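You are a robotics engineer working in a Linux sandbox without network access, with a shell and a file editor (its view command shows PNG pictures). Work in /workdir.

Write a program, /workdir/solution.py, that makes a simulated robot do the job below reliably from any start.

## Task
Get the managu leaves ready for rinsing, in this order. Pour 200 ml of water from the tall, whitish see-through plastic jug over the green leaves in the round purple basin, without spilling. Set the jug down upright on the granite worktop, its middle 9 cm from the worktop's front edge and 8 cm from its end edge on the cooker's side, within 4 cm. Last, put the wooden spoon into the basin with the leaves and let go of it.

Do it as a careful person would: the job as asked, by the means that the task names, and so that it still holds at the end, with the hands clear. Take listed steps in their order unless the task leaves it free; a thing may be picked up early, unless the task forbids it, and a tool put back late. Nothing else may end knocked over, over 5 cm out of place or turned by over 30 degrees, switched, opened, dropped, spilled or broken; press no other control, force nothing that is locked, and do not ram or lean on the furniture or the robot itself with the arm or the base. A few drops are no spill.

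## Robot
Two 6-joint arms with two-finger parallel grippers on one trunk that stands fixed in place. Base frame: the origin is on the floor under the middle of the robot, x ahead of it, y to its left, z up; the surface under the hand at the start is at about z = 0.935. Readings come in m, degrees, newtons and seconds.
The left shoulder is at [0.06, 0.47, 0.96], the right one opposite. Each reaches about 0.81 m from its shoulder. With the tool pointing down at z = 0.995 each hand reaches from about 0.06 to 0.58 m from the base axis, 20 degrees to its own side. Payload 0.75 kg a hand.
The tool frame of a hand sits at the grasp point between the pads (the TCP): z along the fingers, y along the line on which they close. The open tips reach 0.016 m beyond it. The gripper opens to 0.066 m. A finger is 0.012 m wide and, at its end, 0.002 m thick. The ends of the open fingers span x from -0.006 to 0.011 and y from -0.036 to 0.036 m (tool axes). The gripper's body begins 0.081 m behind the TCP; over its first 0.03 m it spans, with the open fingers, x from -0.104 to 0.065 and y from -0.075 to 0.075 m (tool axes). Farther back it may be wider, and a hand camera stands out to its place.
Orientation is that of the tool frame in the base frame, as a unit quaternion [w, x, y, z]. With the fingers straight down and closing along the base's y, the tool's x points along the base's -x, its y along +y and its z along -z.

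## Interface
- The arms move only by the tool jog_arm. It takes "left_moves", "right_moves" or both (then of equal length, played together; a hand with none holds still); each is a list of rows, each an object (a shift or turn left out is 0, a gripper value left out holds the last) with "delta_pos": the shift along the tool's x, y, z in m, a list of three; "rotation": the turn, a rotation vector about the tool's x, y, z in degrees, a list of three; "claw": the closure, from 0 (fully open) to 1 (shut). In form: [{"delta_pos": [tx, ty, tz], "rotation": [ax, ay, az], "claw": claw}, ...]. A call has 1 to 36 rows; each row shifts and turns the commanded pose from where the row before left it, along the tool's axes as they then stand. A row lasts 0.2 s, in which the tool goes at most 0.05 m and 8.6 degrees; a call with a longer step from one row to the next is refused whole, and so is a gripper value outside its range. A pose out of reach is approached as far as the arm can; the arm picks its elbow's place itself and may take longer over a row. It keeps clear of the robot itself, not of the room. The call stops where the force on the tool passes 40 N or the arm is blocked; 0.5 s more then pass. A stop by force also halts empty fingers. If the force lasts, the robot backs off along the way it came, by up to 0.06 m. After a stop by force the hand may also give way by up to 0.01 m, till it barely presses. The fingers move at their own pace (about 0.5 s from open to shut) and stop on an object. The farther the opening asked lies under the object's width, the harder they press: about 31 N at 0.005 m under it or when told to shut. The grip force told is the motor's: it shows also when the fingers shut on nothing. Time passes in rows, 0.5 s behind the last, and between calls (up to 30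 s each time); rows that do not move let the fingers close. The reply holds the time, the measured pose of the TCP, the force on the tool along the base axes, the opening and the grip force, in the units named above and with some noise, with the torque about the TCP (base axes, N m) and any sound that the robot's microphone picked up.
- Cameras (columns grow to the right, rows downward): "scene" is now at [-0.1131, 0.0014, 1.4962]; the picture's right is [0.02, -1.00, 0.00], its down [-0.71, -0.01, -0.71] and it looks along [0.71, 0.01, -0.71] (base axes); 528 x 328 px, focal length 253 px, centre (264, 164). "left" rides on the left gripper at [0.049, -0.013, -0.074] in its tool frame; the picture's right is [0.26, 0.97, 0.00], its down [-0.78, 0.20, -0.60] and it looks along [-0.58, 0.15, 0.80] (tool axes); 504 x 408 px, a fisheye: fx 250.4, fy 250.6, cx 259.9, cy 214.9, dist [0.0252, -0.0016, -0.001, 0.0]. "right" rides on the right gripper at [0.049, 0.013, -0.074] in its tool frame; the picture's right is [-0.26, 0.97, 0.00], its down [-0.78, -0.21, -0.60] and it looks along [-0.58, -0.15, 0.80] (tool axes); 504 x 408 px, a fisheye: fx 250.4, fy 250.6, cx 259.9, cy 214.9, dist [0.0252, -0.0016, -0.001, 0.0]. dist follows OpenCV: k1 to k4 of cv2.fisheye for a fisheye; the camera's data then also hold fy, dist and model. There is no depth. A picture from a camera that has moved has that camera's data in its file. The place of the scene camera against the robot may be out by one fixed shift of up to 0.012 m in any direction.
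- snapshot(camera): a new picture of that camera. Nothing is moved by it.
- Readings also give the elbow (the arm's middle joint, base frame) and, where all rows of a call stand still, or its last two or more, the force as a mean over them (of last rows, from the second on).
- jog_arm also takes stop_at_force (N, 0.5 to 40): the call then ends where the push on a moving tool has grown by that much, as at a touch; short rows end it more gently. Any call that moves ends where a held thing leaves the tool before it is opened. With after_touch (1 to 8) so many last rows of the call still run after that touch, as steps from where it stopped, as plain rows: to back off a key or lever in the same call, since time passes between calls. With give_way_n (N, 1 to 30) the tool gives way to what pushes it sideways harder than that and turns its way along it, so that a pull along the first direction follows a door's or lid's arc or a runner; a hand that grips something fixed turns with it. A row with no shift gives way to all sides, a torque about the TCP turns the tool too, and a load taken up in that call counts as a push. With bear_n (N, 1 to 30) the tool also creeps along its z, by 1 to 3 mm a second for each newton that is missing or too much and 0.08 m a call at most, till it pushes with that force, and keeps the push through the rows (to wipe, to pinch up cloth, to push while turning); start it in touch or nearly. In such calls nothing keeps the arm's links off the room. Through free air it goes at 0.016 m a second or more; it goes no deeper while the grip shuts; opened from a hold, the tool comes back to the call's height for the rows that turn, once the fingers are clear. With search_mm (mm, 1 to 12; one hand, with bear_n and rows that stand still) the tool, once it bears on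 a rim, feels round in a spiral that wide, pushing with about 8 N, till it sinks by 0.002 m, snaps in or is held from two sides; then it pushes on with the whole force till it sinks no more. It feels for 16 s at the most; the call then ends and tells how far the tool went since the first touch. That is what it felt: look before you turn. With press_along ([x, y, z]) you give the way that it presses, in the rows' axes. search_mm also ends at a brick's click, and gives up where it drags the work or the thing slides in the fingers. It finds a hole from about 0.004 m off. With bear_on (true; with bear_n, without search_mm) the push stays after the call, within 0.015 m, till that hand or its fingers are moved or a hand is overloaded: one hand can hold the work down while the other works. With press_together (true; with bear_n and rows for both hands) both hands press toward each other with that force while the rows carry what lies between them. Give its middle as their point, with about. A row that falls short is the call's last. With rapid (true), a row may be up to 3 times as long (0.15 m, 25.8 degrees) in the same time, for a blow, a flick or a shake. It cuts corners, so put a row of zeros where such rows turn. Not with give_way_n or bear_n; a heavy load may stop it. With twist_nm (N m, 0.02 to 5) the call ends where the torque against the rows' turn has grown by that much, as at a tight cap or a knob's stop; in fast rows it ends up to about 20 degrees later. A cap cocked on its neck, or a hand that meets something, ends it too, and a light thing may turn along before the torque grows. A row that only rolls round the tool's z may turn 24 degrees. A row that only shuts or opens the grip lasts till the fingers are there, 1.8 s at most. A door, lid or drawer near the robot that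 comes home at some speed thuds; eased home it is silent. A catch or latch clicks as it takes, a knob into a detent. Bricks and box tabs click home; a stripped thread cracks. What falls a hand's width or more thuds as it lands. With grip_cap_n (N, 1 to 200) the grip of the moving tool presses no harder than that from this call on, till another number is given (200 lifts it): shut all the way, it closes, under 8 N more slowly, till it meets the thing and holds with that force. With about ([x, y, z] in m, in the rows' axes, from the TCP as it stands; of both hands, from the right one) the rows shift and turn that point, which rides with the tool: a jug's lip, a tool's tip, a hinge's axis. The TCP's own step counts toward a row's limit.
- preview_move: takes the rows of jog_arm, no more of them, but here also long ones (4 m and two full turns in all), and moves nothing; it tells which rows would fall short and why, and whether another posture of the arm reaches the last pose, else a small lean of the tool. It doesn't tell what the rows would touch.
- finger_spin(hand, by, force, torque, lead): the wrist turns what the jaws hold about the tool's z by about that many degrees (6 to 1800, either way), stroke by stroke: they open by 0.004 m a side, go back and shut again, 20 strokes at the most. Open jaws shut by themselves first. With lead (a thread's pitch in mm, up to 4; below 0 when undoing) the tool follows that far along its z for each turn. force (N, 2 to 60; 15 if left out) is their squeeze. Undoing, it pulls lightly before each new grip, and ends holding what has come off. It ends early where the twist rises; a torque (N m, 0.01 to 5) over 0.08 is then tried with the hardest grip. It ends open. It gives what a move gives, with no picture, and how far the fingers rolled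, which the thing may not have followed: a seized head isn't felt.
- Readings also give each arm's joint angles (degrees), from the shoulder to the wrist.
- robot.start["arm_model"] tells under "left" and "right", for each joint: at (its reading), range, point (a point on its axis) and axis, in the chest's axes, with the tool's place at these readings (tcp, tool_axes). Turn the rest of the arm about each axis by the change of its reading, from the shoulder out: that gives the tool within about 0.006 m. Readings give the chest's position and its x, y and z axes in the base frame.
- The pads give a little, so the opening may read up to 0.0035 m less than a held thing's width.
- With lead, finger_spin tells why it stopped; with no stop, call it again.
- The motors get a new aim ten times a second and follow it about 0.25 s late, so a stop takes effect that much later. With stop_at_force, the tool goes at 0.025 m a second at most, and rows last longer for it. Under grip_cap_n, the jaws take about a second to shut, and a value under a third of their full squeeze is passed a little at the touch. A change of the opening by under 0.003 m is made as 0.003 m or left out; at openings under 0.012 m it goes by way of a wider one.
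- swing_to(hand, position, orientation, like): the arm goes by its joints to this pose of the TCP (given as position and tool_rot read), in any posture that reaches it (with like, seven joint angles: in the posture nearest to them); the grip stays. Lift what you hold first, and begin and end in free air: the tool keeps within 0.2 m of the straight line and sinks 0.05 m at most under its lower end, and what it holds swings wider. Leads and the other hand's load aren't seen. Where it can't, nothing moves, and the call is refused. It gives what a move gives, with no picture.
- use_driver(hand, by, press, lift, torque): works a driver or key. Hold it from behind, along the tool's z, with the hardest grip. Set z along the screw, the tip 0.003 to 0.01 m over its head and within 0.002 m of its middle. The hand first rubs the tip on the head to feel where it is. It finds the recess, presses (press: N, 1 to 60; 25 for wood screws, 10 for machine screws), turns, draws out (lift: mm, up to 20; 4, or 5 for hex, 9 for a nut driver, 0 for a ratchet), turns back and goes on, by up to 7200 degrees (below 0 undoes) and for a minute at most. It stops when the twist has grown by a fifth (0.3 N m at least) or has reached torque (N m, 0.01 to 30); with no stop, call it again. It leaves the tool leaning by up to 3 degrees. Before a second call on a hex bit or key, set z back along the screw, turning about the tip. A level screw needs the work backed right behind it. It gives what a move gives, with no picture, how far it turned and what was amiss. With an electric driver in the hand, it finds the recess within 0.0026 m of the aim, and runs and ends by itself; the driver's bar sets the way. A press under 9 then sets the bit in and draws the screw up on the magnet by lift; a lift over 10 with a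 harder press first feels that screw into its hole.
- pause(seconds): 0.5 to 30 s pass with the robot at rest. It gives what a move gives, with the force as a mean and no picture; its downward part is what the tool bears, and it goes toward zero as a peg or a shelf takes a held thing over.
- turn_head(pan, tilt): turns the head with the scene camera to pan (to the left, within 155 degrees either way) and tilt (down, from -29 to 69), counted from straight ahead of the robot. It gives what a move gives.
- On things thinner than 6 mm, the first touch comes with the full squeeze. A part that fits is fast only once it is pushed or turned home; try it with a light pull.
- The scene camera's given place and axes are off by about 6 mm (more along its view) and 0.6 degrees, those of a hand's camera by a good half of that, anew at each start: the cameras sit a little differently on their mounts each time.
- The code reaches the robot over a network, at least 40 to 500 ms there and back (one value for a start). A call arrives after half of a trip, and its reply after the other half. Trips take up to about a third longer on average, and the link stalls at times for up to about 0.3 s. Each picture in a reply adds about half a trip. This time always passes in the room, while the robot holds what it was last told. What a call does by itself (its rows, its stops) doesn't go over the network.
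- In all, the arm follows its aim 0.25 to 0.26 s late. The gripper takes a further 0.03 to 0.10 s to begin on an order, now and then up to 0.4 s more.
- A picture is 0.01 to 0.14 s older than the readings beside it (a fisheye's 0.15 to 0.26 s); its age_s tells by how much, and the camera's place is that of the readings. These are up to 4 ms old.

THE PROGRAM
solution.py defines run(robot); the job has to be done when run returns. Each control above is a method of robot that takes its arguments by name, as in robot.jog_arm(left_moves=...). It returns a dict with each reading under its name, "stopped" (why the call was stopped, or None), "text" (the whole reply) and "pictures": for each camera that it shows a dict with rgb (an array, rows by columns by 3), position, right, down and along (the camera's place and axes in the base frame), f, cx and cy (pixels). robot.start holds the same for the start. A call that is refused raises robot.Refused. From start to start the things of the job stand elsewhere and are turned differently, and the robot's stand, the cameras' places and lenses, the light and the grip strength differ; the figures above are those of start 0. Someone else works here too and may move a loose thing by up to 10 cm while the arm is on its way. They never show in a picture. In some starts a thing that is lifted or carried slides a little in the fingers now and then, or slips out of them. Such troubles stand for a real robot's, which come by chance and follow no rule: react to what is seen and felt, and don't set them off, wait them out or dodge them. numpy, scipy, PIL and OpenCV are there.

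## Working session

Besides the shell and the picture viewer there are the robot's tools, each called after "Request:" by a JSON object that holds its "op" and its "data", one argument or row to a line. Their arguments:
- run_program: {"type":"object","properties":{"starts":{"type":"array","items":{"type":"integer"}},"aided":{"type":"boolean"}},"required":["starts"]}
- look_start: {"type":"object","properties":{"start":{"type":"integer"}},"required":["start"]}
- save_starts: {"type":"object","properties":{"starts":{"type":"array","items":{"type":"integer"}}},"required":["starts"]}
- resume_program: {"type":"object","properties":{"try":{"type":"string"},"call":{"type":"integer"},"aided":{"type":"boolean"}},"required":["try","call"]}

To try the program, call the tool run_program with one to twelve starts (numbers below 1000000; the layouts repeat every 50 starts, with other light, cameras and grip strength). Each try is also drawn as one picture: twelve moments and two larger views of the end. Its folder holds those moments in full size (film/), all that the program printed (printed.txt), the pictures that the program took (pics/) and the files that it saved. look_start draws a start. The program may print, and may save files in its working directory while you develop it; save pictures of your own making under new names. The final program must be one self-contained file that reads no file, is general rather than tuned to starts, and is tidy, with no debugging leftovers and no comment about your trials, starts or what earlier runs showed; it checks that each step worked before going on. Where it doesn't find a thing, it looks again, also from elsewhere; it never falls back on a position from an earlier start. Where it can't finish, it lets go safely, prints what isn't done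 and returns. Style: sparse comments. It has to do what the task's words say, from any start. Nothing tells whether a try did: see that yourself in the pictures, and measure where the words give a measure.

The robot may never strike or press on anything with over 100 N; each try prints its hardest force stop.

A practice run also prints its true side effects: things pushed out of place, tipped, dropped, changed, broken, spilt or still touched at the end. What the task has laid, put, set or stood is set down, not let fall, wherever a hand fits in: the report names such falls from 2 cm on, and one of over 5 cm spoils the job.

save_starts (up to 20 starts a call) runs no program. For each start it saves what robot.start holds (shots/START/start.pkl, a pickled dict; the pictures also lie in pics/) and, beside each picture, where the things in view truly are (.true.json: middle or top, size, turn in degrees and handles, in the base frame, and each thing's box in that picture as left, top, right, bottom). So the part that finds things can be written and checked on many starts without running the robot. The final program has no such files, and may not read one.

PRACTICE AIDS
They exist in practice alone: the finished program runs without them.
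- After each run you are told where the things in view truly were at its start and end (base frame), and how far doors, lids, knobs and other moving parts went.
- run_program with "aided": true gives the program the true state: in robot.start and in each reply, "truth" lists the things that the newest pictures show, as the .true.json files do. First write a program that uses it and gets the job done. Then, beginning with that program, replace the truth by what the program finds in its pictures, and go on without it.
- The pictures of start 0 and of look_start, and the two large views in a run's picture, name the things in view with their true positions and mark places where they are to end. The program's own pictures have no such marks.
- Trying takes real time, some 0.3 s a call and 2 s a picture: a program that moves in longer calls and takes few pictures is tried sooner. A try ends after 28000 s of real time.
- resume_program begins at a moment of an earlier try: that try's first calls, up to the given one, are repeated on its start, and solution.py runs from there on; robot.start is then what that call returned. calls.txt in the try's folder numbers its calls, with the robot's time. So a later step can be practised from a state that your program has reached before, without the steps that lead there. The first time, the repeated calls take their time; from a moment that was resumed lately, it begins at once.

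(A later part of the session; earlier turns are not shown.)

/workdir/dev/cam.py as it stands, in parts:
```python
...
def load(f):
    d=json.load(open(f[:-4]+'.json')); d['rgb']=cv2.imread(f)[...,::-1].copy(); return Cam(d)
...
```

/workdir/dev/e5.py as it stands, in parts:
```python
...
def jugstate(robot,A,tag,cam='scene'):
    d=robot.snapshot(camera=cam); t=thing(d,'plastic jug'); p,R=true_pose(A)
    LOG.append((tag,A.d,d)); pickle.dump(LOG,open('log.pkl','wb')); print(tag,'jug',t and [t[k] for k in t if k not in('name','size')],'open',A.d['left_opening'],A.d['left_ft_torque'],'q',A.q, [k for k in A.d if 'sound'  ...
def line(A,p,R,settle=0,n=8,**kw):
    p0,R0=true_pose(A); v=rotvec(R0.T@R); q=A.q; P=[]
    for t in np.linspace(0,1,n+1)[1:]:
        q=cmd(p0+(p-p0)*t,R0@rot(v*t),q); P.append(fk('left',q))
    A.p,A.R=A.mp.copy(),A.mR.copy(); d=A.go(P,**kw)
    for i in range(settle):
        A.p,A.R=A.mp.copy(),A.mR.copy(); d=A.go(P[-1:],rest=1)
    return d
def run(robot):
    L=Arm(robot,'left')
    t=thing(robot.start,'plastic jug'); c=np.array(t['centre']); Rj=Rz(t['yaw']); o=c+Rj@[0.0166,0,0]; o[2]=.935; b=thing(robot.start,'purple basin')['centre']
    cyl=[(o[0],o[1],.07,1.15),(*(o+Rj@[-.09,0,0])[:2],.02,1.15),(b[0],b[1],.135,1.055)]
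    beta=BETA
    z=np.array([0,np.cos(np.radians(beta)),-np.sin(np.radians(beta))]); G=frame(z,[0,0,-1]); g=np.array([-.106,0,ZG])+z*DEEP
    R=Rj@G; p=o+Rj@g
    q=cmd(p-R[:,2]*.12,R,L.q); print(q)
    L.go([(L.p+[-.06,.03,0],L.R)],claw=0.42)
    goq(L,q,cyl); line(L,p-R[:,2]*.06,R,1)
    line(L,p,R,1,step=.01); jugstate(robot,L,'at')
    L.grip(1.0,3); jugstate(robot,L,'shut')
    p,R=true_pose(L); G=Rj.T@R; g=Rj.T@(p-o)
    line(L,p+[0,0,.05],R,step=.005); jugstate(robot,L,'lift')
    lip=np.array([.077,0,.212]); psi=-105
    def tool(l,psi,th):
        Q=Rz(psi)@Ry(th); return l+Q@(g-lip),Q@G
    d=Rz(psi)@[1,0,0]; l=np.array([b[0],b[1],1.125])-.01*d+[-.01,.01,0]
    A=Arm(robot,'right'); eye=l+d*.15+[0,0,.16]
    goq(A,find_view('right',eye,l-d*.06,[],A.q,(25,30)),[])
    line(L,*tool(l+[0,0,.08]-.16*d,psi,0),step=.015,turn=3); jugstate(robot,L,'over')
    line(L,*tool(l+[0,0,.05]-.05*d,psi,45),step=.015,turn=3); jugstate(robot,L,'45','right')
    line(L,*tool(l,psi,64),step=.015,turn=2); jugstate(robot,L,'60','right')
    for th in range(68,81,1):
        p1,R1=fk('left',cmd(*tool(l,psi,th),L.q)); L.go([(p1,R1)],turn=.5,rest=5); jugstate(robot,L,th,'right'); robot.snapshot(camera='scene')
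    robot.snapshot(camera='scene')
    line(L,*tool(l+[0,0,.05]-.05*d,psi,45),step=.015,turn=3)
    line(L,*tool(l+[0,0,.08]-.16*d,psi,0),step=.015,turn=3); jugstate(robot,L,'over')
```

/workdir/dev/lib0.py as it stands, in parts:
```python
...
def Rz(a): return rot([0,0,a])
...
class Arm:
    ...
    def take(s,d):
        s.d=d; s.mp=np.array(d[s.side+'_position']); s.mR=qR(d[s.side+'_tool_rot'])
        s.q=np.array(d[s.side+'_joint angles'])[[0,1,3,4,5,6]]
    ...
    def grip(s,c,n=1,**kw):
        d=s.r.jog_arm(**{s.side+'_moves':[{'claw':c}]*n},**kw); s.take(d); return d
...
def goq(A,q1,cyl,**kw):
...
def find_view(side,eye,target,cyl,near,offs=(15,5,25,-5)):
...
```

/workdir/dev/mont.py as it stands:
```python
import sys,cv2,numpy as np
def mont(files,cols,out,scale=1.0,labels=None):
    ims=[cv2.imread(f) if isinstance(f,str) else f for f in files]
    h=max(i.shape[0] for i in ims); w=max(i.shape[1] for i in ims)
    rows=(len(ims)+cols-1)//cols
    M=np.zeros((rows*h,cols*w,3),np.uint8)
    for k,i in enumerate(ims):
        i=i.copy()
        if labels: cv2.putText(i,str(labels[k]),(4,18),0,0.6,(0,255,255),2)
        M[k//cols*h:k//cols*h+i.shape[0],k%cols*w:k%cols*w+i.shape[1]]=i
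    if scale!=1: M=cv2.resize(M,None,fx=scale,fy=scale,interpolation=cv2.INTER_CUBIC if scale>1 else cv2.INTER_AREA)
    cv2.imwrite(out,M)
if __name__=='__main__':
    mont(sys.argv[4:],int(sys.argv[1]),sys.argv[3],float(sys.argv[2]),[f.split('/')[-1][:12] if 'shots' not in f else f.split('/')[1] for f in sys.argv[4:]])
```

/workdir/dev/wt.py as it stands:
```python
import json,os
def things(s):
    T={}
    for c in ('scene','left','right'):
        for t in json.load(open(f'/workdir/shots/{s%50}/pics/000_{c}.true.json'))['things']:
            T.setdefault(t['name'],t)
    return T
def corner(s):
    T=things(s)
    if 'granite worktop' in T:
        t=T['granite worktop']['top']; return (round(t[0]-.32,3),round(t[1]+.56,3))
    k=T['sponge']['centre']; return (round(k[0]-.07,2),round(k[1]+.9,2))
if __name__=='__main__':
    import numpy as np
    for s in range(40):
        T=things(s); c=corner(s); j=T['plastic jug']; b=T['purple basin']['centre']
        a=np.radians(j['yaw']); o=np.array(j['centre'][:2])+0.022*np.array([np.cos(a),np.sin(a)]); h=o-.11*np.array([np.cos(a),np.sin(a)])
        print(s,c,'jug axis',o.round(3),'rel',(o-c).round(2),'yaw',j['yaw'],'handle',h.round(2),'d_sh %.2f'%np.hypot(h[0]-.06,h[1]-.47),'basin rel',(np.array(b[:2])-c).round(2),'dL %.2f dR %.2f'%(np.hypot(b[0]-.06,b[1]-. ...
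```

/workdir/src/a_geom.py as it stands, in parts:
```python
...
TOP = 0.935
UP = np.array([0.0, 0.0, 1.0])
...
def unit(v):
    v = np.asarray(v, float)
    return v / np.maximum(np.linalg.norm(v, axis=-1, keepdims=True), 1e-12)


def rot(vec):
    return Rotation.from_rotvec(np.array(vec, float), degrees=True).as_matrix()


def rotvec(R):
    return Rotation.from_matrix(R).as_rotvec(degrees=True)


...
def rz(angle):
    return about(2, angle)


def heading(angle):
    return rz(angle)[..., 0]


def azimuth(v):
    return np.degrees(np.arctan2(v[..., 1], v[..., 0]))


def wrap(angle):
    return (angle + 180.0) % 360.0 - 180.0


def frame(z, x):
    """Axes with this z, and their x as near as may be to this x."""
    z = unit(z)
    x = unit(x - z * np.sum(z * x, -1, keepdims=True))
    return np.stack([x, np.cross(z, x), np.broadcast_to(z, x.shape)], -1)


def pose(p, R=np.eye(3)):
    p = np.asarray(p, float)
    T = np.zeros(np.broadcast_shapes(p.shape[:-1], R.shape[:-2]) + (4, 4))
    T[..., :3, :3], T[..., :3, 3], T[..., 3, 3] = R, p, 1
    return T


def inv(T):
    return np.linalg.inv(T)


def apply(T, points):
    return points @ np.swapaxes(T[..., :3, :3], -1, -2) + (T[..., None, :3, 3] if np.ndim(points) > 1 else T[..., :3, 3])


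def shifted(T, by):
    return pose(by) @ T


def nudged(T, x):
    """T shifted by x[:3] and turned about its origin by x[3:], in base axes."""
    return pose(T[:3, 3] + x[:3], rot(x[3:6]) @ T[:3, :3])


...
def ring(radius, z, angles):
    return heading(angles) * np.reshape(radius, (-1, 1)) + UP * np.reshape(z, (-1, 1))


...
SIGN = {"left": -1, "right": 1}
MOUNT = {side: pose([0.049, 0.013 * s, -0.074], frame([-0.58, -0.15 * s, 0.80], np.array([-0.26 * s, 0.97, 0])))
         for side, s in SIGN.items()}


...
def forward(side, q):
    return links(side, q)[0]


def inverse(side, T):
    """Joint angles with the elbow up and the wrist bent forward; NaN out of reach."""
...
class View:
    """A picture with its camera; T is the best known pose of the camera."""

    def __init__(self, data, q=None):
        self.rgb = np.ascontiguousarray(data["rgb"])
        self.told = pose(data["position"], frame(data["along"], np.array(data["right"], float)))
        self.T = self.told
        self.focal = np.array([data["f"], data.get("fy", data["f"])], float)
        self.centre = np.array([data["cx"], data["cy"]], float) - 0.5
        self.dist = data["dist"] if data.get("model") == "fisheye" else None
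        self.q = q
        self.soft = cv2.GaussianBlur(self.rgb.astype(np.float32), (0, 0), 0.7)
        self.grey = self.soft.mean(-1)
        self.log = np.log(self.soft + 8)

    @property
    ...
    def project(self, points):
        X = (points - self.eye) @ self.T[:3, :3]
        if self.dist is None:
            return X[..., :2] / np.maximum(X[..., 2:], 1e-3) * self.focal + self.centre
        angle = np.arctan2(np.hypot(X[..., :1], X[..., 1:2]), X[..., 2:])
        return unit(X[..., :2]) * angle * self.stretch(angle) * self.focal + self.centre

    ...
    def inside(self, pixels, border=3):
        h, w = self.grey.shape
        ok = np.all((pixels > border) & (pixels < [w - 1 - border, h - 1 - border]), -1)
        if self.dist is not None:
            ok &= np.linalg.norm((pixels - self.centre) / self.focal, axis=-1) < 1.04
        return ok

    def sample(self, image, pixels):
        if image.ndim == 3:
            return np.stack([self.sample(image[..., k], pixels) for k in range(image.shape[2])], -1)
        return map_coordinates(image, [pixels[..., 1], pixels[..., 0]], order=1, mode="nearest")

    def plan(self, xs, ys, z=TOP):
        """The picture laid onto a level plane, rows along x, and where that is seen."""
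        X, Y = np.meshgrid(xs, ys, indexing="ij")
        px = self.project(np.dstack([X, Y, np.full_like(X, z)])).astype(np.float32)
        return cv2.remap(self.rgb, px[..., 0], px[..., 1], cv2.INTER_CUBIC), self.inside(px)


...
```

View /workdir/dev/a.png

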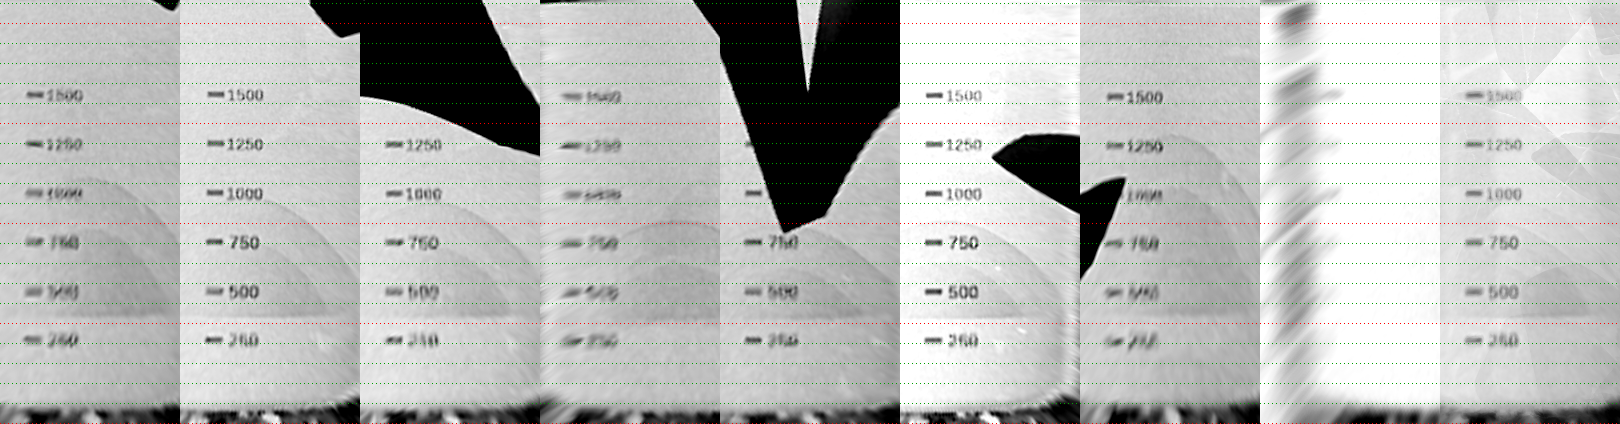

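```bash
cd /workdir; python3 - <<'E'
s=open('/workdir/dev/e5.py').read()
s=s[:s.index("    d=Rz(psi)@[1,0,0]; l=")]+'''    d=Rz(psi)@[1,0,0]; l=np.array([.42,.30,1.10])
    line(L,*tool(l+[0,0,.11]-.04*d,psi,0),step=.015,turn=3)
    line(L,*tool(l+[0,0,.07]-.02*d,psi,45),step=.015,turn=3)
    line(L,*tool(l,psi,70),step=.015,turn=2)
    line(L,*tool(l,psi,TH),step=.015,turn=.5); L.take(robot.pause(seconds=10)); jugstate(robot,L,'end')
    line(L,*tool(l+[0,0,.07]-.02*d,psi,45),step=.015,turn=3)
    line(L,*tool(l+[0,0,.11]-.04*d,psi,0),step=.015,turn=3)
    line(L,p+[0,0,.05],R,step=.015,turn=3)
    line(L,p,R,step=.005); L.grip(.42,3); jugstate(robot,L,'down')
    line(L,p-R[:,2]*.13,R); L.grip(0)
    log=[]
    for eye in ([.44,.31,1.33],[.46,.34,1.32],[.43,.28,1.32]):
        q=find_view('left',np.array(eye),o+[0,0,.05],cyl,L.q,(25,30,15)); print(q)
        if q is not None and goq(L,q,cyl,rest=2): log.append((L.d,robot.snapshot(camera='left')['pictures']['left']))
    pickle.dump(log,open('log2.pkl','wb'))
'''
open('/workdir/dev/e6.py','w').write(s)
E
(echo "BETA=30;ZG=0.16;DEEP=0.003;TH=79"; cat dev/lib0.py dev/e6.py) > solution.py
```

```text
(no output)
```

Request:
{"op": "run_program", "data": {
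  "starts": [0],
  "aided": true
}}

```text
start 0: the program ran to its end; ended at 73 s after 31 calls; force stops 0; side effects: spilled 272 ml or g; something was spilt; picture: runs/010_start0/film.png
truly, at the start (base frame, m): plastic jug middle [0.469, 0.314, 1.041], turned -86.0 degrees; purple basin middle [0.44, 0.039, 0.993], turned 88.0 degrees; granite worktop top [0.61, -0.18, 0.935], turned -180.0 degrees; wooden spoon middle [0.45, -0.25, 0.943], turned 180.0 degrees; sponge middle [0.36, -0.52, 0.951]; enamel mug middle [0.4, -0.4, 0.975], turned -140.0 degrees; cereal bowl middle [0.41, -0.66, 0.969], turned -180.0 degrees; enamel mug middle [0.53, -0.38, 0.975], turned -60.0 degrees; kettle switch middle [0.583, -0.647, 0.973], turned to 0.0 degrees (shut 0.0, open 14.0); kettle lid middle [0.681, -0.595, 1.15], turned to -0.0 degrees (shut 0.0, open 82.0); kettle middle [0.68, -0.623, 1.049], turned -90.0 degrees
truly, at the end (base frame, m): plastic jug middle [0.468, 0.318, 1.041], turned -101.0 degrees; purple basin middle [0.44, 0.039, 0.993], turned 88.0 degrees; granite worktop top [0.61, -0.18, 0.935], turned -180.0 degrees; wooden spoon middle [0.45, -0.25, 0.943], turned 180.0 degrees; sponge middle [0.36, -0.52, 0.951]; enamel mug middle [0.4, -0.4, 0.975], turned -140.0 degrees; cereal bowl middle [0.41, -0.66, 0.969], turned -180.0 degrees; enamel mug middle [0.53, -0.38, 0.975], turned -60.0 degrees; kettle switch middle [0.583, -0.647, 0.973], turned to 0.0 degrees (shut 0.0, open 14.0); kettle lid middle [0.681, -0.595, 1.15], turned to -0.0 degrees (shut 0.0, open 82.0); kettle middle [0.68, -0.623, 1.049], turned -90.0 degrees
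truly, parts that move: kettle switch turns from 0 (shut) to 14 (open) degrees: 0 at the start, 0 to 0 on the way, 0 at the end; kettle lid turns from 0 (shut) to 82 (open) degrees: -0 at the start, -0 to -0 on the way, -0 at the end
[ 27.5116 -38.2156 123.6206 -36.1695  48.3885  51.8394]
at jug [[0.469, 0.314, 1.041], -87.0, 0, [0.935, 1.147]] open 0.0381 [0.21, 0.21, 0.18] q [ 15.4 -18.  120.9 -39.8  27.7  55.3] []
shut jug [[0.472, 0.32, 1.042], -86.0, 1, [0.934, 1.15]] open 0.0137 [0.33, 0.28, 0.24] q [ 15.4 -17.9 120.8 -40.   27.2  54.8] []
lift jug [[0.47, 0.322, 1.074], -87.0, 4, [0.962, 1.187]] open 0.0137 [0.45, -0.35, -0.14] q [ 15.3 -17.9 113.1 -29.9  35.1  42.5] []
end jug [[0.469, 0.438, 1.192], -9.0, 81, [1.063, 1.321]] open 0.0126 [-0.39, 0.15, -0.22] q [ 31.7 -23.3 106.7 -75.6  49.7   2.3] []
down jug [[0.468, 0.318, 1.041], -101.0, 0, [0.935, 1.147]] open 0.0389 [-0.04, -0.21, -0.18] q [ 16.  -19.1 120.3 -40.8  27.8  56.3] []
[ 19.415    6.418   45.7925   4.4958 111.1471 149.0356]
[ 12.9228   7.3828  46.9583  11.2175 110.6502 152.3873]
[ 26.8905   5.5213  49.031   -3.5519 109.021  153.1952]
```

```bash
cd /workdir; python3 - <<'E'
s=open('src/a_geom.py').read()
s=s.replace('''        self.grey = self.soft.mean(-1)
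        self.log = np.log(self.soft + 8)
''','''        self.white = self.soft.min(-1)
        self.log = np.log(self.soft + 8)
        self.tint = 600 * (self.log[..., 1] - self.log[..., 0])
''').replace("self.grey.shape","self.white.shape").replace("def __init__(self, data, q=None):","def __init__(self, data):").replace("        self.q = q\n","")
s=s.replace('''MOUNT = {side: pose([0.049, 0.013 * s, -0.074], frame([-0.58, -0.15 * s, 0.80], np.array([-0.26 * s, 0.97, 0])))
         for side, s in SIGN.items()}
''','')
open('src/a_geom.py','w').write(s)
E
cat > src/b_calib.py <<'E'


# ---------------------------------------------------------------- calibration on the granite's speckles

def speckles(view):
    """Features of the worktop: their places in plan, their rays and their descriptors."""
    step = 0.001
    xs = np.arange(-0.35, 0.4, step) + view.eye[0]
    ys = np.arange(-0.4, 0.4, step) + view.eye[1]
    flat, seen = view.plan(xs, ys)
    far = np.hypot(xs[:, None] - view.eye[0], ys - view.eye[1])
    colour = cv2.blur(flat, (15, 15)).astype(float) + 1
    plain = (colour.min(-1) > 0.68 * colour.max(-1)) & (far < 2.6 * (view.eye[2] - TOP))
    mask = cv2.erode((seen & plain).astype(np.uint8), np.ones((7, 7), np.uint8))
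    keys, descriptors = cv2.SIFT_create(1500, contrastThreshold=0.025).detectAndCompute(flat[..., 1].copy(), mask)
    small = [i for i, k in enumerate(keys) if k.size < 12]
    if len(small) < 12:
        return None
    places = np.array([[xs[0] + keys[i].pt[1] * step, ys[0] + keys[i].pt[0] * step, TOP] for i in small])
    return places[:, :2], unit((places - view.eye) @ view.T[:3, :3]), descriptors[small]


def common_rays(a, b):
    if a is None or b is None:
        return None
    pairs = np.array([[m.queryIdx, m.trainIdx] for m, n in cv2.BFMatcher().knnMatch(a[2], b[2], k=2)
                      if m.distance < 0.8 * n.distance], int).reshape(-1, 2)
    pairs = pairs[np.linalg.norm(a[0][pairs[:, 0]] - b[0][pairs[:, 1]], axis=1) < 0.09]
    if len(pairs) < 15:
        return None
    _, good = cv2.findHomography(a[0][pairs[:, 0]], b[0][pairs[:, 1]], cv2.RANSAC, 0.0012)
    if good is None or good.sum() < 15:
        return None
    pairs = pairs[good.ravel() > 0]
    pairs = pairs[np.argsort(a[0][pairs[:, 0]].sum(1))][::1 + len(pairs) // 40]
    return a[1][pairs[:, 0]], b[1][pairs[:, 1]]


class Calibration:
    """Joint offsets, a shift and the camera's seat, fitted so that the hand's pictures of the worktop agree."""

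    SPREAD = np.array([1.0, 0.5, 0.5, 3.5, 3.5, 4.0] + [0.004] * 3 + [0.004] * 3 + [0.4] * 3)
    PLAY = np.array([0.0015] * 3 + [0.3] * 3)

    def __init__(self, side, home, camera):
        self.side = side
        self.home = inverse(side, home)
        self.mount = inv(home) @ camera
        self.x = np.zeros(15)
        self.views, self.joints, self.features, self.play, self.matches = [], [], [], [], []

    def shift(self, x):
        return x[6:9] + (forward(self.side, self.home) - forward(self.side, self.home + x[:6]))[:3, 3]

    def tool(self, q, x=None):
        """The true tool pose at the readings q."""
        x = self.x if x is None else x
        return shifted(forward(self.side, q + x[:6]), self.shift(x))

    def readings(self, T):
        """The joint readings at which the tool truly is at T."""
        return inverse(self.side, shifted(T, -self.shift(self.x))) - self.x[:6]

    def seat(self, x=None):
        return nudged(self.mount, (self.x if x is None else x)[9:])

    def cameras(self, x):
        T = self.tool(np.array(self.joints), x[:15]) @ self.seat(x[:15])
        play = x[15:].reshape(-1, 6)
        return pose(T[:, :3, 3] + play[:, :3], rot(play[:, 3:]) @ T[:, :3, :3])

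    def place(self, view):
        view.T = self.tool(inverse(self.side, view.told @ inv(self.mount))) @ self.seat()
        return view

    def add(self, view):
        """Take a picture into the fit; tells whether it shares speckles with an earlier one."""
        self.place(view)
        features = speckles(view)
        found = [(i, len(self.views), common_rays(other, features)) for i, other in enumerate(self.features)]
        found = sorted((m for m in found if m[2] is not None), key=lambda m: -len(m[2][0]))[:5]
        self.views.append(view)
        self.joints.append(inverse(self.side, view.told @ inv(self.mount)))
        self.features.append(features)
        self.play.append(np.zeros(6))
        self.matches += found
        if found:
            self.solve()
        return bool(found)

    def solve(self):
        first, second = (np.concatenate([[m[k]] * len(m[2][0]) for m in self.matches]) for k in (0, 1))
        rays_a, rays_b = (np.concatenate([m[2][k] for m in self.matches]) for k in (0, 1))
        spread = np.concatenate([self.SPREAD] + [self.PLAY] * len(self.views))

        def misfit(u):
            T = self.cameras(u * spread)
            d = np.einsum("nij,nj->ni", T[first, :3, :3], rays_a)
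            spot = T[first, :3, 3] + d * (TOP - T[first, 2:3, 3]) / d[:, 2:]
            return (unit(spot - T[second, :3, 3]) - np.einsum("nij,nj->ni", T[second, :3, :3], rays_b)) / 0.002

        u = np.concatenate([self.x] + self.play) / spread
        for tolerance in (30, 8, 3, 1.5, 1.5):
            r = misfit(u)
            weight = np.repeat(1 / (1 + (r ** 2).sum(1) / tolerance ** 2), 3)
            J = np.array([(misfit(u + 1e-3 * e) - r).ravel() / 1e-3 for e in np.eye(len(u))])
            u = u - np.linalg.solve((J * weight) @ J.T + np.eye(len(u)), (J * weight) @ r.ravel() + u)
        x = u * spread
        self.x, self.play = x[:15], list(x[15:].reshape(-1, 6))
        for view, T in zip(self.views, self.cameras(x)):
            view.T = T
E
cat > src/c_jug.py <<'E'


# ---------------------------------------------------------------- fitting shapes to edges

class Edges:
    """Points on a model's edges with their tangents and the way to the darker side."""

    def __init__(self, points, tangents, outward, keep=slice(None)):
        self.points, self.tangents, self.outward = (np.broadcast_to(a, points.shape)[keep] for a in (points, tangents, outward))

    def __add__(self, other):
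        return Edges(*(np.concatenate([getattr(self, k), getattr(other, k)]) for k in ("points", "tangents", "outward")))

    def pixels(self, view, T):
        px = view.project(apply(T, self.points))
        along = unit(view.project(apply(T, self.points + 1e-3 * self.tangents)) - px)
        across = along[..., ::-1] * [1, -1]
        out = view.project(apply(T, self.points + 1e-3 * self.outward)) - px
        return px, across * np.sign(np.sum(across * out, -1, keepdims=True))


def edge_score(view, image, px, across, cap):
    """How well a picture falls off across these edge points, each counting for 1 at most."""
    fall = view.sample(image, px - 1.5 * across) - view.sample(image, px + 1.5 * across)
    return (np.tanh(fall / cap) * view.inside(px)).sum(-1)


def find_edges(view, image, px, across, reach):
    """Offsets to the steepest fall near each edge point, its height, and the level behind it."""
    steps = np.arange(-reach - 2, reach + 2.01, 0.5)
    along = across[:, None, ::-1] * [1, -1]
    line = px[:, None] + steps[:, None] * across[:, None]
    profile = np.mean([view.sample(image, line + a * along) for a in (-1.2, 0, 1.2)], 0)
    fall = -gaussian_filter1d(profile, 1.2, order=1, mode="nearest") * 6
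    k = 2 + np.argmax((fall * np.exp(-0.5 * (steps / reach) ** 2))[:, 2:-2], 1)
    rows = np.arange(len(k))
    before, peak, after = fall[rows, k - 1], fall[rows, k], fall[rows, k + 1]
    offset = steps[k] + 0.5 * np.clip(0.5 * (before - after) / np.minimum(before - 2 * peak + after, -1e-6), -1, 1)
    return offset, np.maximum(peak, 0) * view.inside(px), profile[rows, np.minimum(k + 4, len(steps) - 1)]


def fit_edges(model, x, spread, reaches):
    """Fit x so that the edges of model(x) lie on the pictures' edges.

    model(x) lists (view, image, full contrast, edges, function of x that gives the edges' places).
    Returns x and, for each entry, the share of its points that found their edge."""
    prior = x = np.array(x, float)
    for reach in reaches:
        terms = []
        for view, image, contrast, edges, places in model(x):
            px, across = edges.pixels(view, np.eye(4))
            offset, fall, _ = find_edges(view, image, px, across, reach)
            terms.append((view, places, px + offset[:, None] * across, across, np.clip(fall / contrast - 0.2, 0, 1)))

        def misfit(y):
            return np.concatenate([((v.project(places(y)) - goal) * across).sum(1) for v, places, goal, across, _ in terms])

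        strength = np.concatenate([t[4] for t in terms])
        for tolerance in (0.5 * reach, 0.25 * reach):
            r = misfit(x)
            weight = strength / (1 + (r / max(tolerance, 0.6)) ** 2) / 0.7 ** 2
            J = np.array([(misfit(x + 1e-3 * e) - r) / 1e-3 for e in np.diag(spread)])
            x = x - spread * np.linalg.solve((J * weight) @ J.T + np.eye(len(x)), (J * weight) @ r + (x - prior) / spread)
    hits = np.split((np.abs(misfit(x)) < 1.2) & (strength > 0.2), np.cumsum([len(t[4]) for t in terms])[:-1])
    return x, [h.sum() / max(len(h), 12) for h in hits]


def rigid(view, image, contrast, edges, placing, x):
    """An entry for fit_edges: edges that move with the pose placing(x)."""
    T = placing(x)
    now = Edges(apply(T, edges.points), edges.tangents @ T[:3, :3].T, edges.outward @ T[:3, :3].T)
    return view, image, contrast, now, lambda y: apply(placing(y), edges.points)


# ---------------------------------------------------------------- the jug: origin under its axis, x toward the spout

JUG_HEIGHT, JUG_FOOT, JUG_FLARE, JUG_WALL, JUG_FLOOR = 0.210, 0.0521, 0.0455, 0.002, 0.003
SPOUT, SPOUT_WIDTH = 0.0155, 17.7
LIP = np.array([0.0772, 0.0, JUG_HEIGHT])
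HANDLE = np.array([[-0.1005, 0.05], [-0.1018, 0.11], [-0.103, 0.165], [-0.099, 0.179], [-0.087, 0.186], [-0.066, 0.186]])
HANDLE_HALF = np.array([0.0045, 0.0105])


def jug_radius(z):
    return JUG_FOOT + JUG_FLARE * z


def rim_points(angles):
    return ring(jug_radius(JUG_HEIGHT) + SPOUT * np.exp(-(wrap(angles) / SPOUT_WIDTH) ** 2), JUG_HEIGHT, angles)


def body_edges(eye, spout=True):
    """The jug's outline as seen from eye, in the jug's frame."""
    def facing(angles):
        return heading(angles) @ eye - jug_radius(eye[2])

    a = np.arange(-180.0, 180.0, 5.0)
    rim = rim_points(a) if spout else ring(jug_radius(JUG_HEIGHT), JUG_HEIGHT, a)
    tangents = unit(np.roll(rim, -1, 0) - np.roll(rim, 1, 0))
    edges = Edges(rim, tangents, heading(a), (facing(a) < 0) == (eye[2] > JUG_HEIGHT))
    a = np.arange(0.0, 360.0, 8.0)
    edges += Edges(ring(JUG_FOOT - 0.0012, 0.002, a), heading(a + 90), heading(a), facing(a) > 0.03)
    reach = np.hypot(*eye[:2])
    if reach > jug_radius(eye[2]) + 0.01:
        for side in (-1, 1):
            angle = azimuth(eye) + side * np.degrees(np.arccos(jug_radius(eye[2]) / reach))
            z = np.arange(0.012, 0.16 if spout and abs(wrap(angle)) < 35 else 0.2, 0.008)
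            edges += Edges(ring(jug_radius(z), z, angle), UP + JUG_FLARE * heading(angle), heading(angle))
    return edges


def off_body(eye, points, gap=0.004):
    """Whether the lines of sight through these points miss the jug's body."""
    line = eye + np.linspace(0.3, 2.0, 70)[:, None, None] * (points - eye)
    within = (line[..., 2] > -gap) & (line[..., 2] < JUG_HEIGHT + gap)
    return ~np.any(within & (np.hypot(line[..., 0], line[..., 1]) < jug_radius(line[..., 2]) + gap), 0)


def handle_line(count):
    length = np.concatenate([[0], np.cumsum(np.linalg.norm(np.diff(HANDLE, axis=0), axis=1))])
    s = np.linspace(0, length[-1], count)
    return np.stack([np.interp(s, length, HANDLE[:, 0]), 0 * s, np.interp(s, length, HANDLE[:, 1])], -1)


def handle_edges(eye):
    line = handle_line(24)
    tangents = unit(np.gradient(line, axis=0))
    thin, wide = np.cross(tangents, [0, 1, 0]), np.array([0.0, 1.0, 0.0])
    across = unit(np.cross(tangents, line - eye))
    corner = thin * HANDLE_HALF[0] * np.tanh(3 * (across * thin).sum(1, keepdims=True))
    corner += wide * HANDLE_HALF[1] * np.tanh(3 * across[:, 1:2])
    left, right = (Edges(line + s * corner, tangents, s * across, off_body(eye, line + s * corner)) for s in (1, -1))
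    return left + right


def jug_edges(view, T):
    eye = apply(inv(T), view.eye)
    return body_edges(eye) + handle_edges(eye)


def standing(x):
    return pose([x[0], x[1], TOP], rz(x[2]))


def water_volume(T, level):
    """Millilitres in the jug at pose T when the surface is at that height."""
    dz = 0.0005
    z = np.arange(JUG_FLOOR + dz / 2, JUG_HEIGHT, dz)
    r = jug_radius(z) - JUG_WALL
    u = np.clip((T[2, 3] + z * T[2, 2] - level) / (r * max(np.hypot(T[2, 0], T[2, 1]), 1e-3)), -1, 1)
    return 1e6 * dz * np.sum(r * r * (np.arccos(u) - u * np.sqrt(1 - u * u)))


def water_level(T, volume):
    levels = T[2, 3] + np.linspace(-0.06, 0.14, 101)
    volumes = np.array([water_volume(T, level) for level in levels])
    return np.interp(volume, volumes + 1e-6 * np.arange(len(levels)), levels)


def shoreline(T, level, wall, chord):
    """Points where the water's surface meets the wall, at these bearings from its middle, and the floor."""
    up, depth = T[2, :3], level - T[2, 3]
    middle, ways = wall
    start = middle + up * (depth - middle @ up)
    ways = unit(ways - (ways @ up)[:, None] * up)
    r, grow = jug_radius(start[2]) - JUG_WALL, JUG_FLARE * ways[:, 2]
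    a = ways[:, 0] ** 2 + ways[:, 1] ** 2 - grow ** 2
    b = ways[:, :2] @ start[:2] - r * grow
    with np.errstate(invalid="ignore", divide="ignore"):
        to_wall = (np.sqrt(b * b - a * (start[:2] @ start[:2] - r * r)) - b) / a
        to_floor = (JUG_FLOOR - start[2]) / ways[:, 2]
    if chord is None:
        chord = (to_floor > 0) & ~(to_wall < to_floor)
    return start + ways * np.where(chord, to_floor, to_wall)[:, None], chord


def water_edges(view, T, level):
    """The part of the shoreline that the camera sees through the mouth, and how to compute it anew."""
    up, eye = T[2, :3], apply(inv(T), view.eye)
    axes = frame(up, UP if up[2] < 0.95 else heading(0))
    bearings = np.arange(2.0, 360.0, 4.0)
    ways = unit(heading(bearings) * [1 + 1.5 * (up[2] < 0.7), 1, 1]) @ axes.T
    middle = UP * 0.06 if up[2] < 0.7 else UP * (level - T[2, 3]) / up[2]
    if up[2] < 0.7:
        low = unit(up * [1, 1, 0])
        middle = middle + low * (level - T[2, 3] - middle @ up) / (low @ up)
    points, chord = shoreline(T, level, (middle, ways), None)
    through = points + (eye - points) * ((JUG_HEIGHT - points[:, 2]) / (eye[2] - points[:, 2]))[:, None]
    keep = (np.hypot(through[:, 0], through[:, 1]) < jug_radius(JUG_HEIGHT) - 0.005) & (points[:, 2] < 0.155)
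    keep &= (np.roll(chord, 1) == np.roll(chord, -1)) & (eye[2] > JUG_HEIGHT)
    tangents = unit(np.roll(points, -1, 0) - np.roll(points, 1, 0))
    edges = Edges(apply(T, points), tangents @ T[:3, :3].T, ways @ T[:3, :3].T, keep)
    return edges, lambda S, height: apply(S, shoreline(S, height, (middle, ways[keep]), chord[keep])[0])


def water_score(views, T, level):
    return sum(edge_score(v, v.tint, *water_edges(v, T, level)[0].pixels(v, np.eye(4)), 25) for v in views)


def fit_standing(views, x, reaches=(6, 4, 3, 2)):
    """Place and turn of the jug on the worktop, and the share of its outline that was seen."""
    def placing(y):
        return nudged(standing(y), [0, 0, y[3], y[4], y[5], 0])

    def model(y):
        return [rigid(v, v.white, 30, jug_edges(v, placing(y)), placing, y) for v in views]

    x, shares = fit_edges(model, [*x, 0, 0, 0], np.array([0.02, 0.02, 10, 0.001, 0.2, 0.2]), reaches)
    return placing(x), shares


def read_standing_water(views, T):
    """Millilitres in the standing jug, from pictures that look into it; None if no water line shows."""
    levels = T[2, 3] + np.arange(0.008, 0.11, 0.002)
    level = levels[np.argmax([water_score(views, T, h) for h in levels])]

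    def placing(y):
        return shifted(T, [y[1], y[2], 0])

    def model(y):
        lines = [(v, *water_edges(v, placing(y), y[0])) for v in views]
        return [(v, v.tint, 15, edges, lambda z, f=f: f(placing(z), z[0])) for v, edges, f in lines]

    x, shares = fit_edges(model, [level, 0, 0], np.array([0.01, 0.0003, 0.0003]), (3, 2, 2))
    return water_volume(T, x[0]) if max(shares) > 0.5 else None
E
cat > dev/h.py <<'E'
import glob,pickle,sys,json,time
sys.path.insert(0,'/workdir/dev')
exec(''.join(open(f).read() for f in sorted(glob.glob('/workdir/src/[a-y]_*.py'))))
from mont import mont
from wt import things,corner
np.set_printoptions(precision=4,suppress=True,linewidth=170)
def start(s): return pickle.load(open(f'/workdir/shots/{s}/start.pkl','rb'))
def tool_of(d,side):
    q=d[side+'_tool_rot']; return pose(d[side+'_position'],Rotation.from_quat([*q[1:],q[0]]).as_matrix())
def calib(d,side): return Calibration(side,tool_of(d,side),View(d['pictures'][side]).told)
def loadview(f):
    d=json.load(open(f[:-4]+'.json')); d['rgb']=cv2.imread(f)[...,::-1].copy(); return View(d)
def truejug(t):
    if isinstance(t,int): t=things(t)['plastic jug']
    return np.array([*(np.array(t['centre'])+.0166*heading(t['yaw']))[:2],t['yaw']])
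def show(v,pts,z=2,half=110,at=None):
    px=[v.project(p) for p in pts]; c=np.concatenate(px).mean(0) if at is None else at
    A=np.array([[z,0,-(c[0]-half)*z],[0,z,-(c[1]-half)*z]],float)
    a=cv2.warpAffine(np.ascontiguousarray(v.rgb[...,::-1]),A,(int(2*half*z),)*2,flags=cv2.INTER_CUBIC)
    for p,col in zip(px,[(0,0,255),(255,0,0),(0,200,0),(0,200,200)]*9):
        for u in np.nan_to_num(p)*z+A[:,2]: cv2.circle(a,(int(u[0]*16),int(u[1]*16)),14,col,-1,cv2.LINE_AA,4)
    return a
E
cat > dev/t.py <<'E'
exec(open('dev/h.py').read())
print(np.array([np.r_[calib(start(s),'left').mount[:3,3]*1000,rotvec(calib(start(s),'left').mount[:3,:3])] for s in range(10)]).std(0))
out=[]
for s in (0,10,27):
    t0=time.time(); C=calib(start(s),'left'); V=[View(p) for d,p in pickle.load(open(f'runs/005_start{s}/log.pkl','rb'))]
    V=sorted(V,key=lambda v:-v.eye[2])[:9]
    print([C.add(v) for v in V],time.time()-t0); print(C.x)
    x=truejug(s); T,sh=fit_standing(V,x); print(x,T[:3,3],azimuth(T[:,0]),np.round(sh,2))
    vol=read_standing_water(V,T); print('vol',vol,vol and water_level(T,vol)-T[2,3])
    if s==0:
        W=[View(p) for d,p in pickle.load(open(f'runs/010_start0/log2.pkl','rb'))]; print([C.add(v) for v in W])
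        T2,sh=fit_standing(W,truejug({'centre':[.468,.318,1],'yaw':-101})); vol2=read_standing_water(W,T2); print(T2[:3,3],azimuth(T2[:,0]),sh,vol2,water_level(T2,vol2)-T2[2,3],vol-vol2)
        out+=[show(W[0],[apply(T2,jug_edges(W[0],T2).points),water_edges(W[0],T2,water_level(T2,vol2))[0].points],1.75)]
    if vol: out+=[show(v,[apply(T,jug_edges(v,T).points),water_edges(v,T,water_level(T,vol))[0].points],1.75) for v in V[:3]]
mont(out[:8],4,'dev/a.png')
E
python3 dev/t.py
```

```text
[0.8336 0.6324 0.6523 0.0939 0.0556 0.0685]
[False, True, True, True, True, True, True, True, True] 5.839601039886475
[-0.0013 -0.0795  0.0185 -2.08   -3.022  -6.1878  0.      0.      0.0012  0.0004 -0.0016 -0.0015  0.5198  0.1608  0.0743]
[  0.4702   0.2974 -86.    ] [0.4722 0.2956 0.9393] -85.37041434808508 [0.69 0.8  0.88 0.74 0.84 0.66 0.69 0.66 0.7 ]
vol 388.72219814042614 0.04999964662754053
[True, True, True]
[0.4669 0.2997 0.9402] -100.35745513270781 [np.float64(0.83), np.float64(0.7863247863247863), np.float64(0.7411764705882353)] 125.15507026669597 0.018564364713372306 263.56712787373016
[False, True, True, True, True, True, True, True, True] 4.644307613372803
[ 0.0003  0.0219 -0.0102 -1.5355  1.3454  1.5774  0.     -0.      0.0009 -0.0066  0.0053  0.0008  0.2891  0.3371 -0.0475]
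[0.4504 0.3256 9.    ] [0.4494 0.3265 0.9413] 9.304678896212803 [0.45 0.4  0.61 0.57 0.62 0.77 0.72 0.77 0.66]
vol 285.60780987532496 0.03790600518085463
[False, True, True, True, True, True, True, True, True] 4.385313987731934
[ 0.     -0.1711 -0.3248  0.8542 -0.4675  1.0103 -0.      0.      0.0007 -0.0002 -0.0001 -0.001   0.032  -0.0035 -0.0089]
[   0.3695    0.1286 -175.    ] [0.3685 0.1297 0.9375] -174.94433889086636 [0.77 0.8  0.91 0.82 0.66 0.79 0.71 0.87 0.77]
vol 358.41800807828815 0.04647176710281986
```

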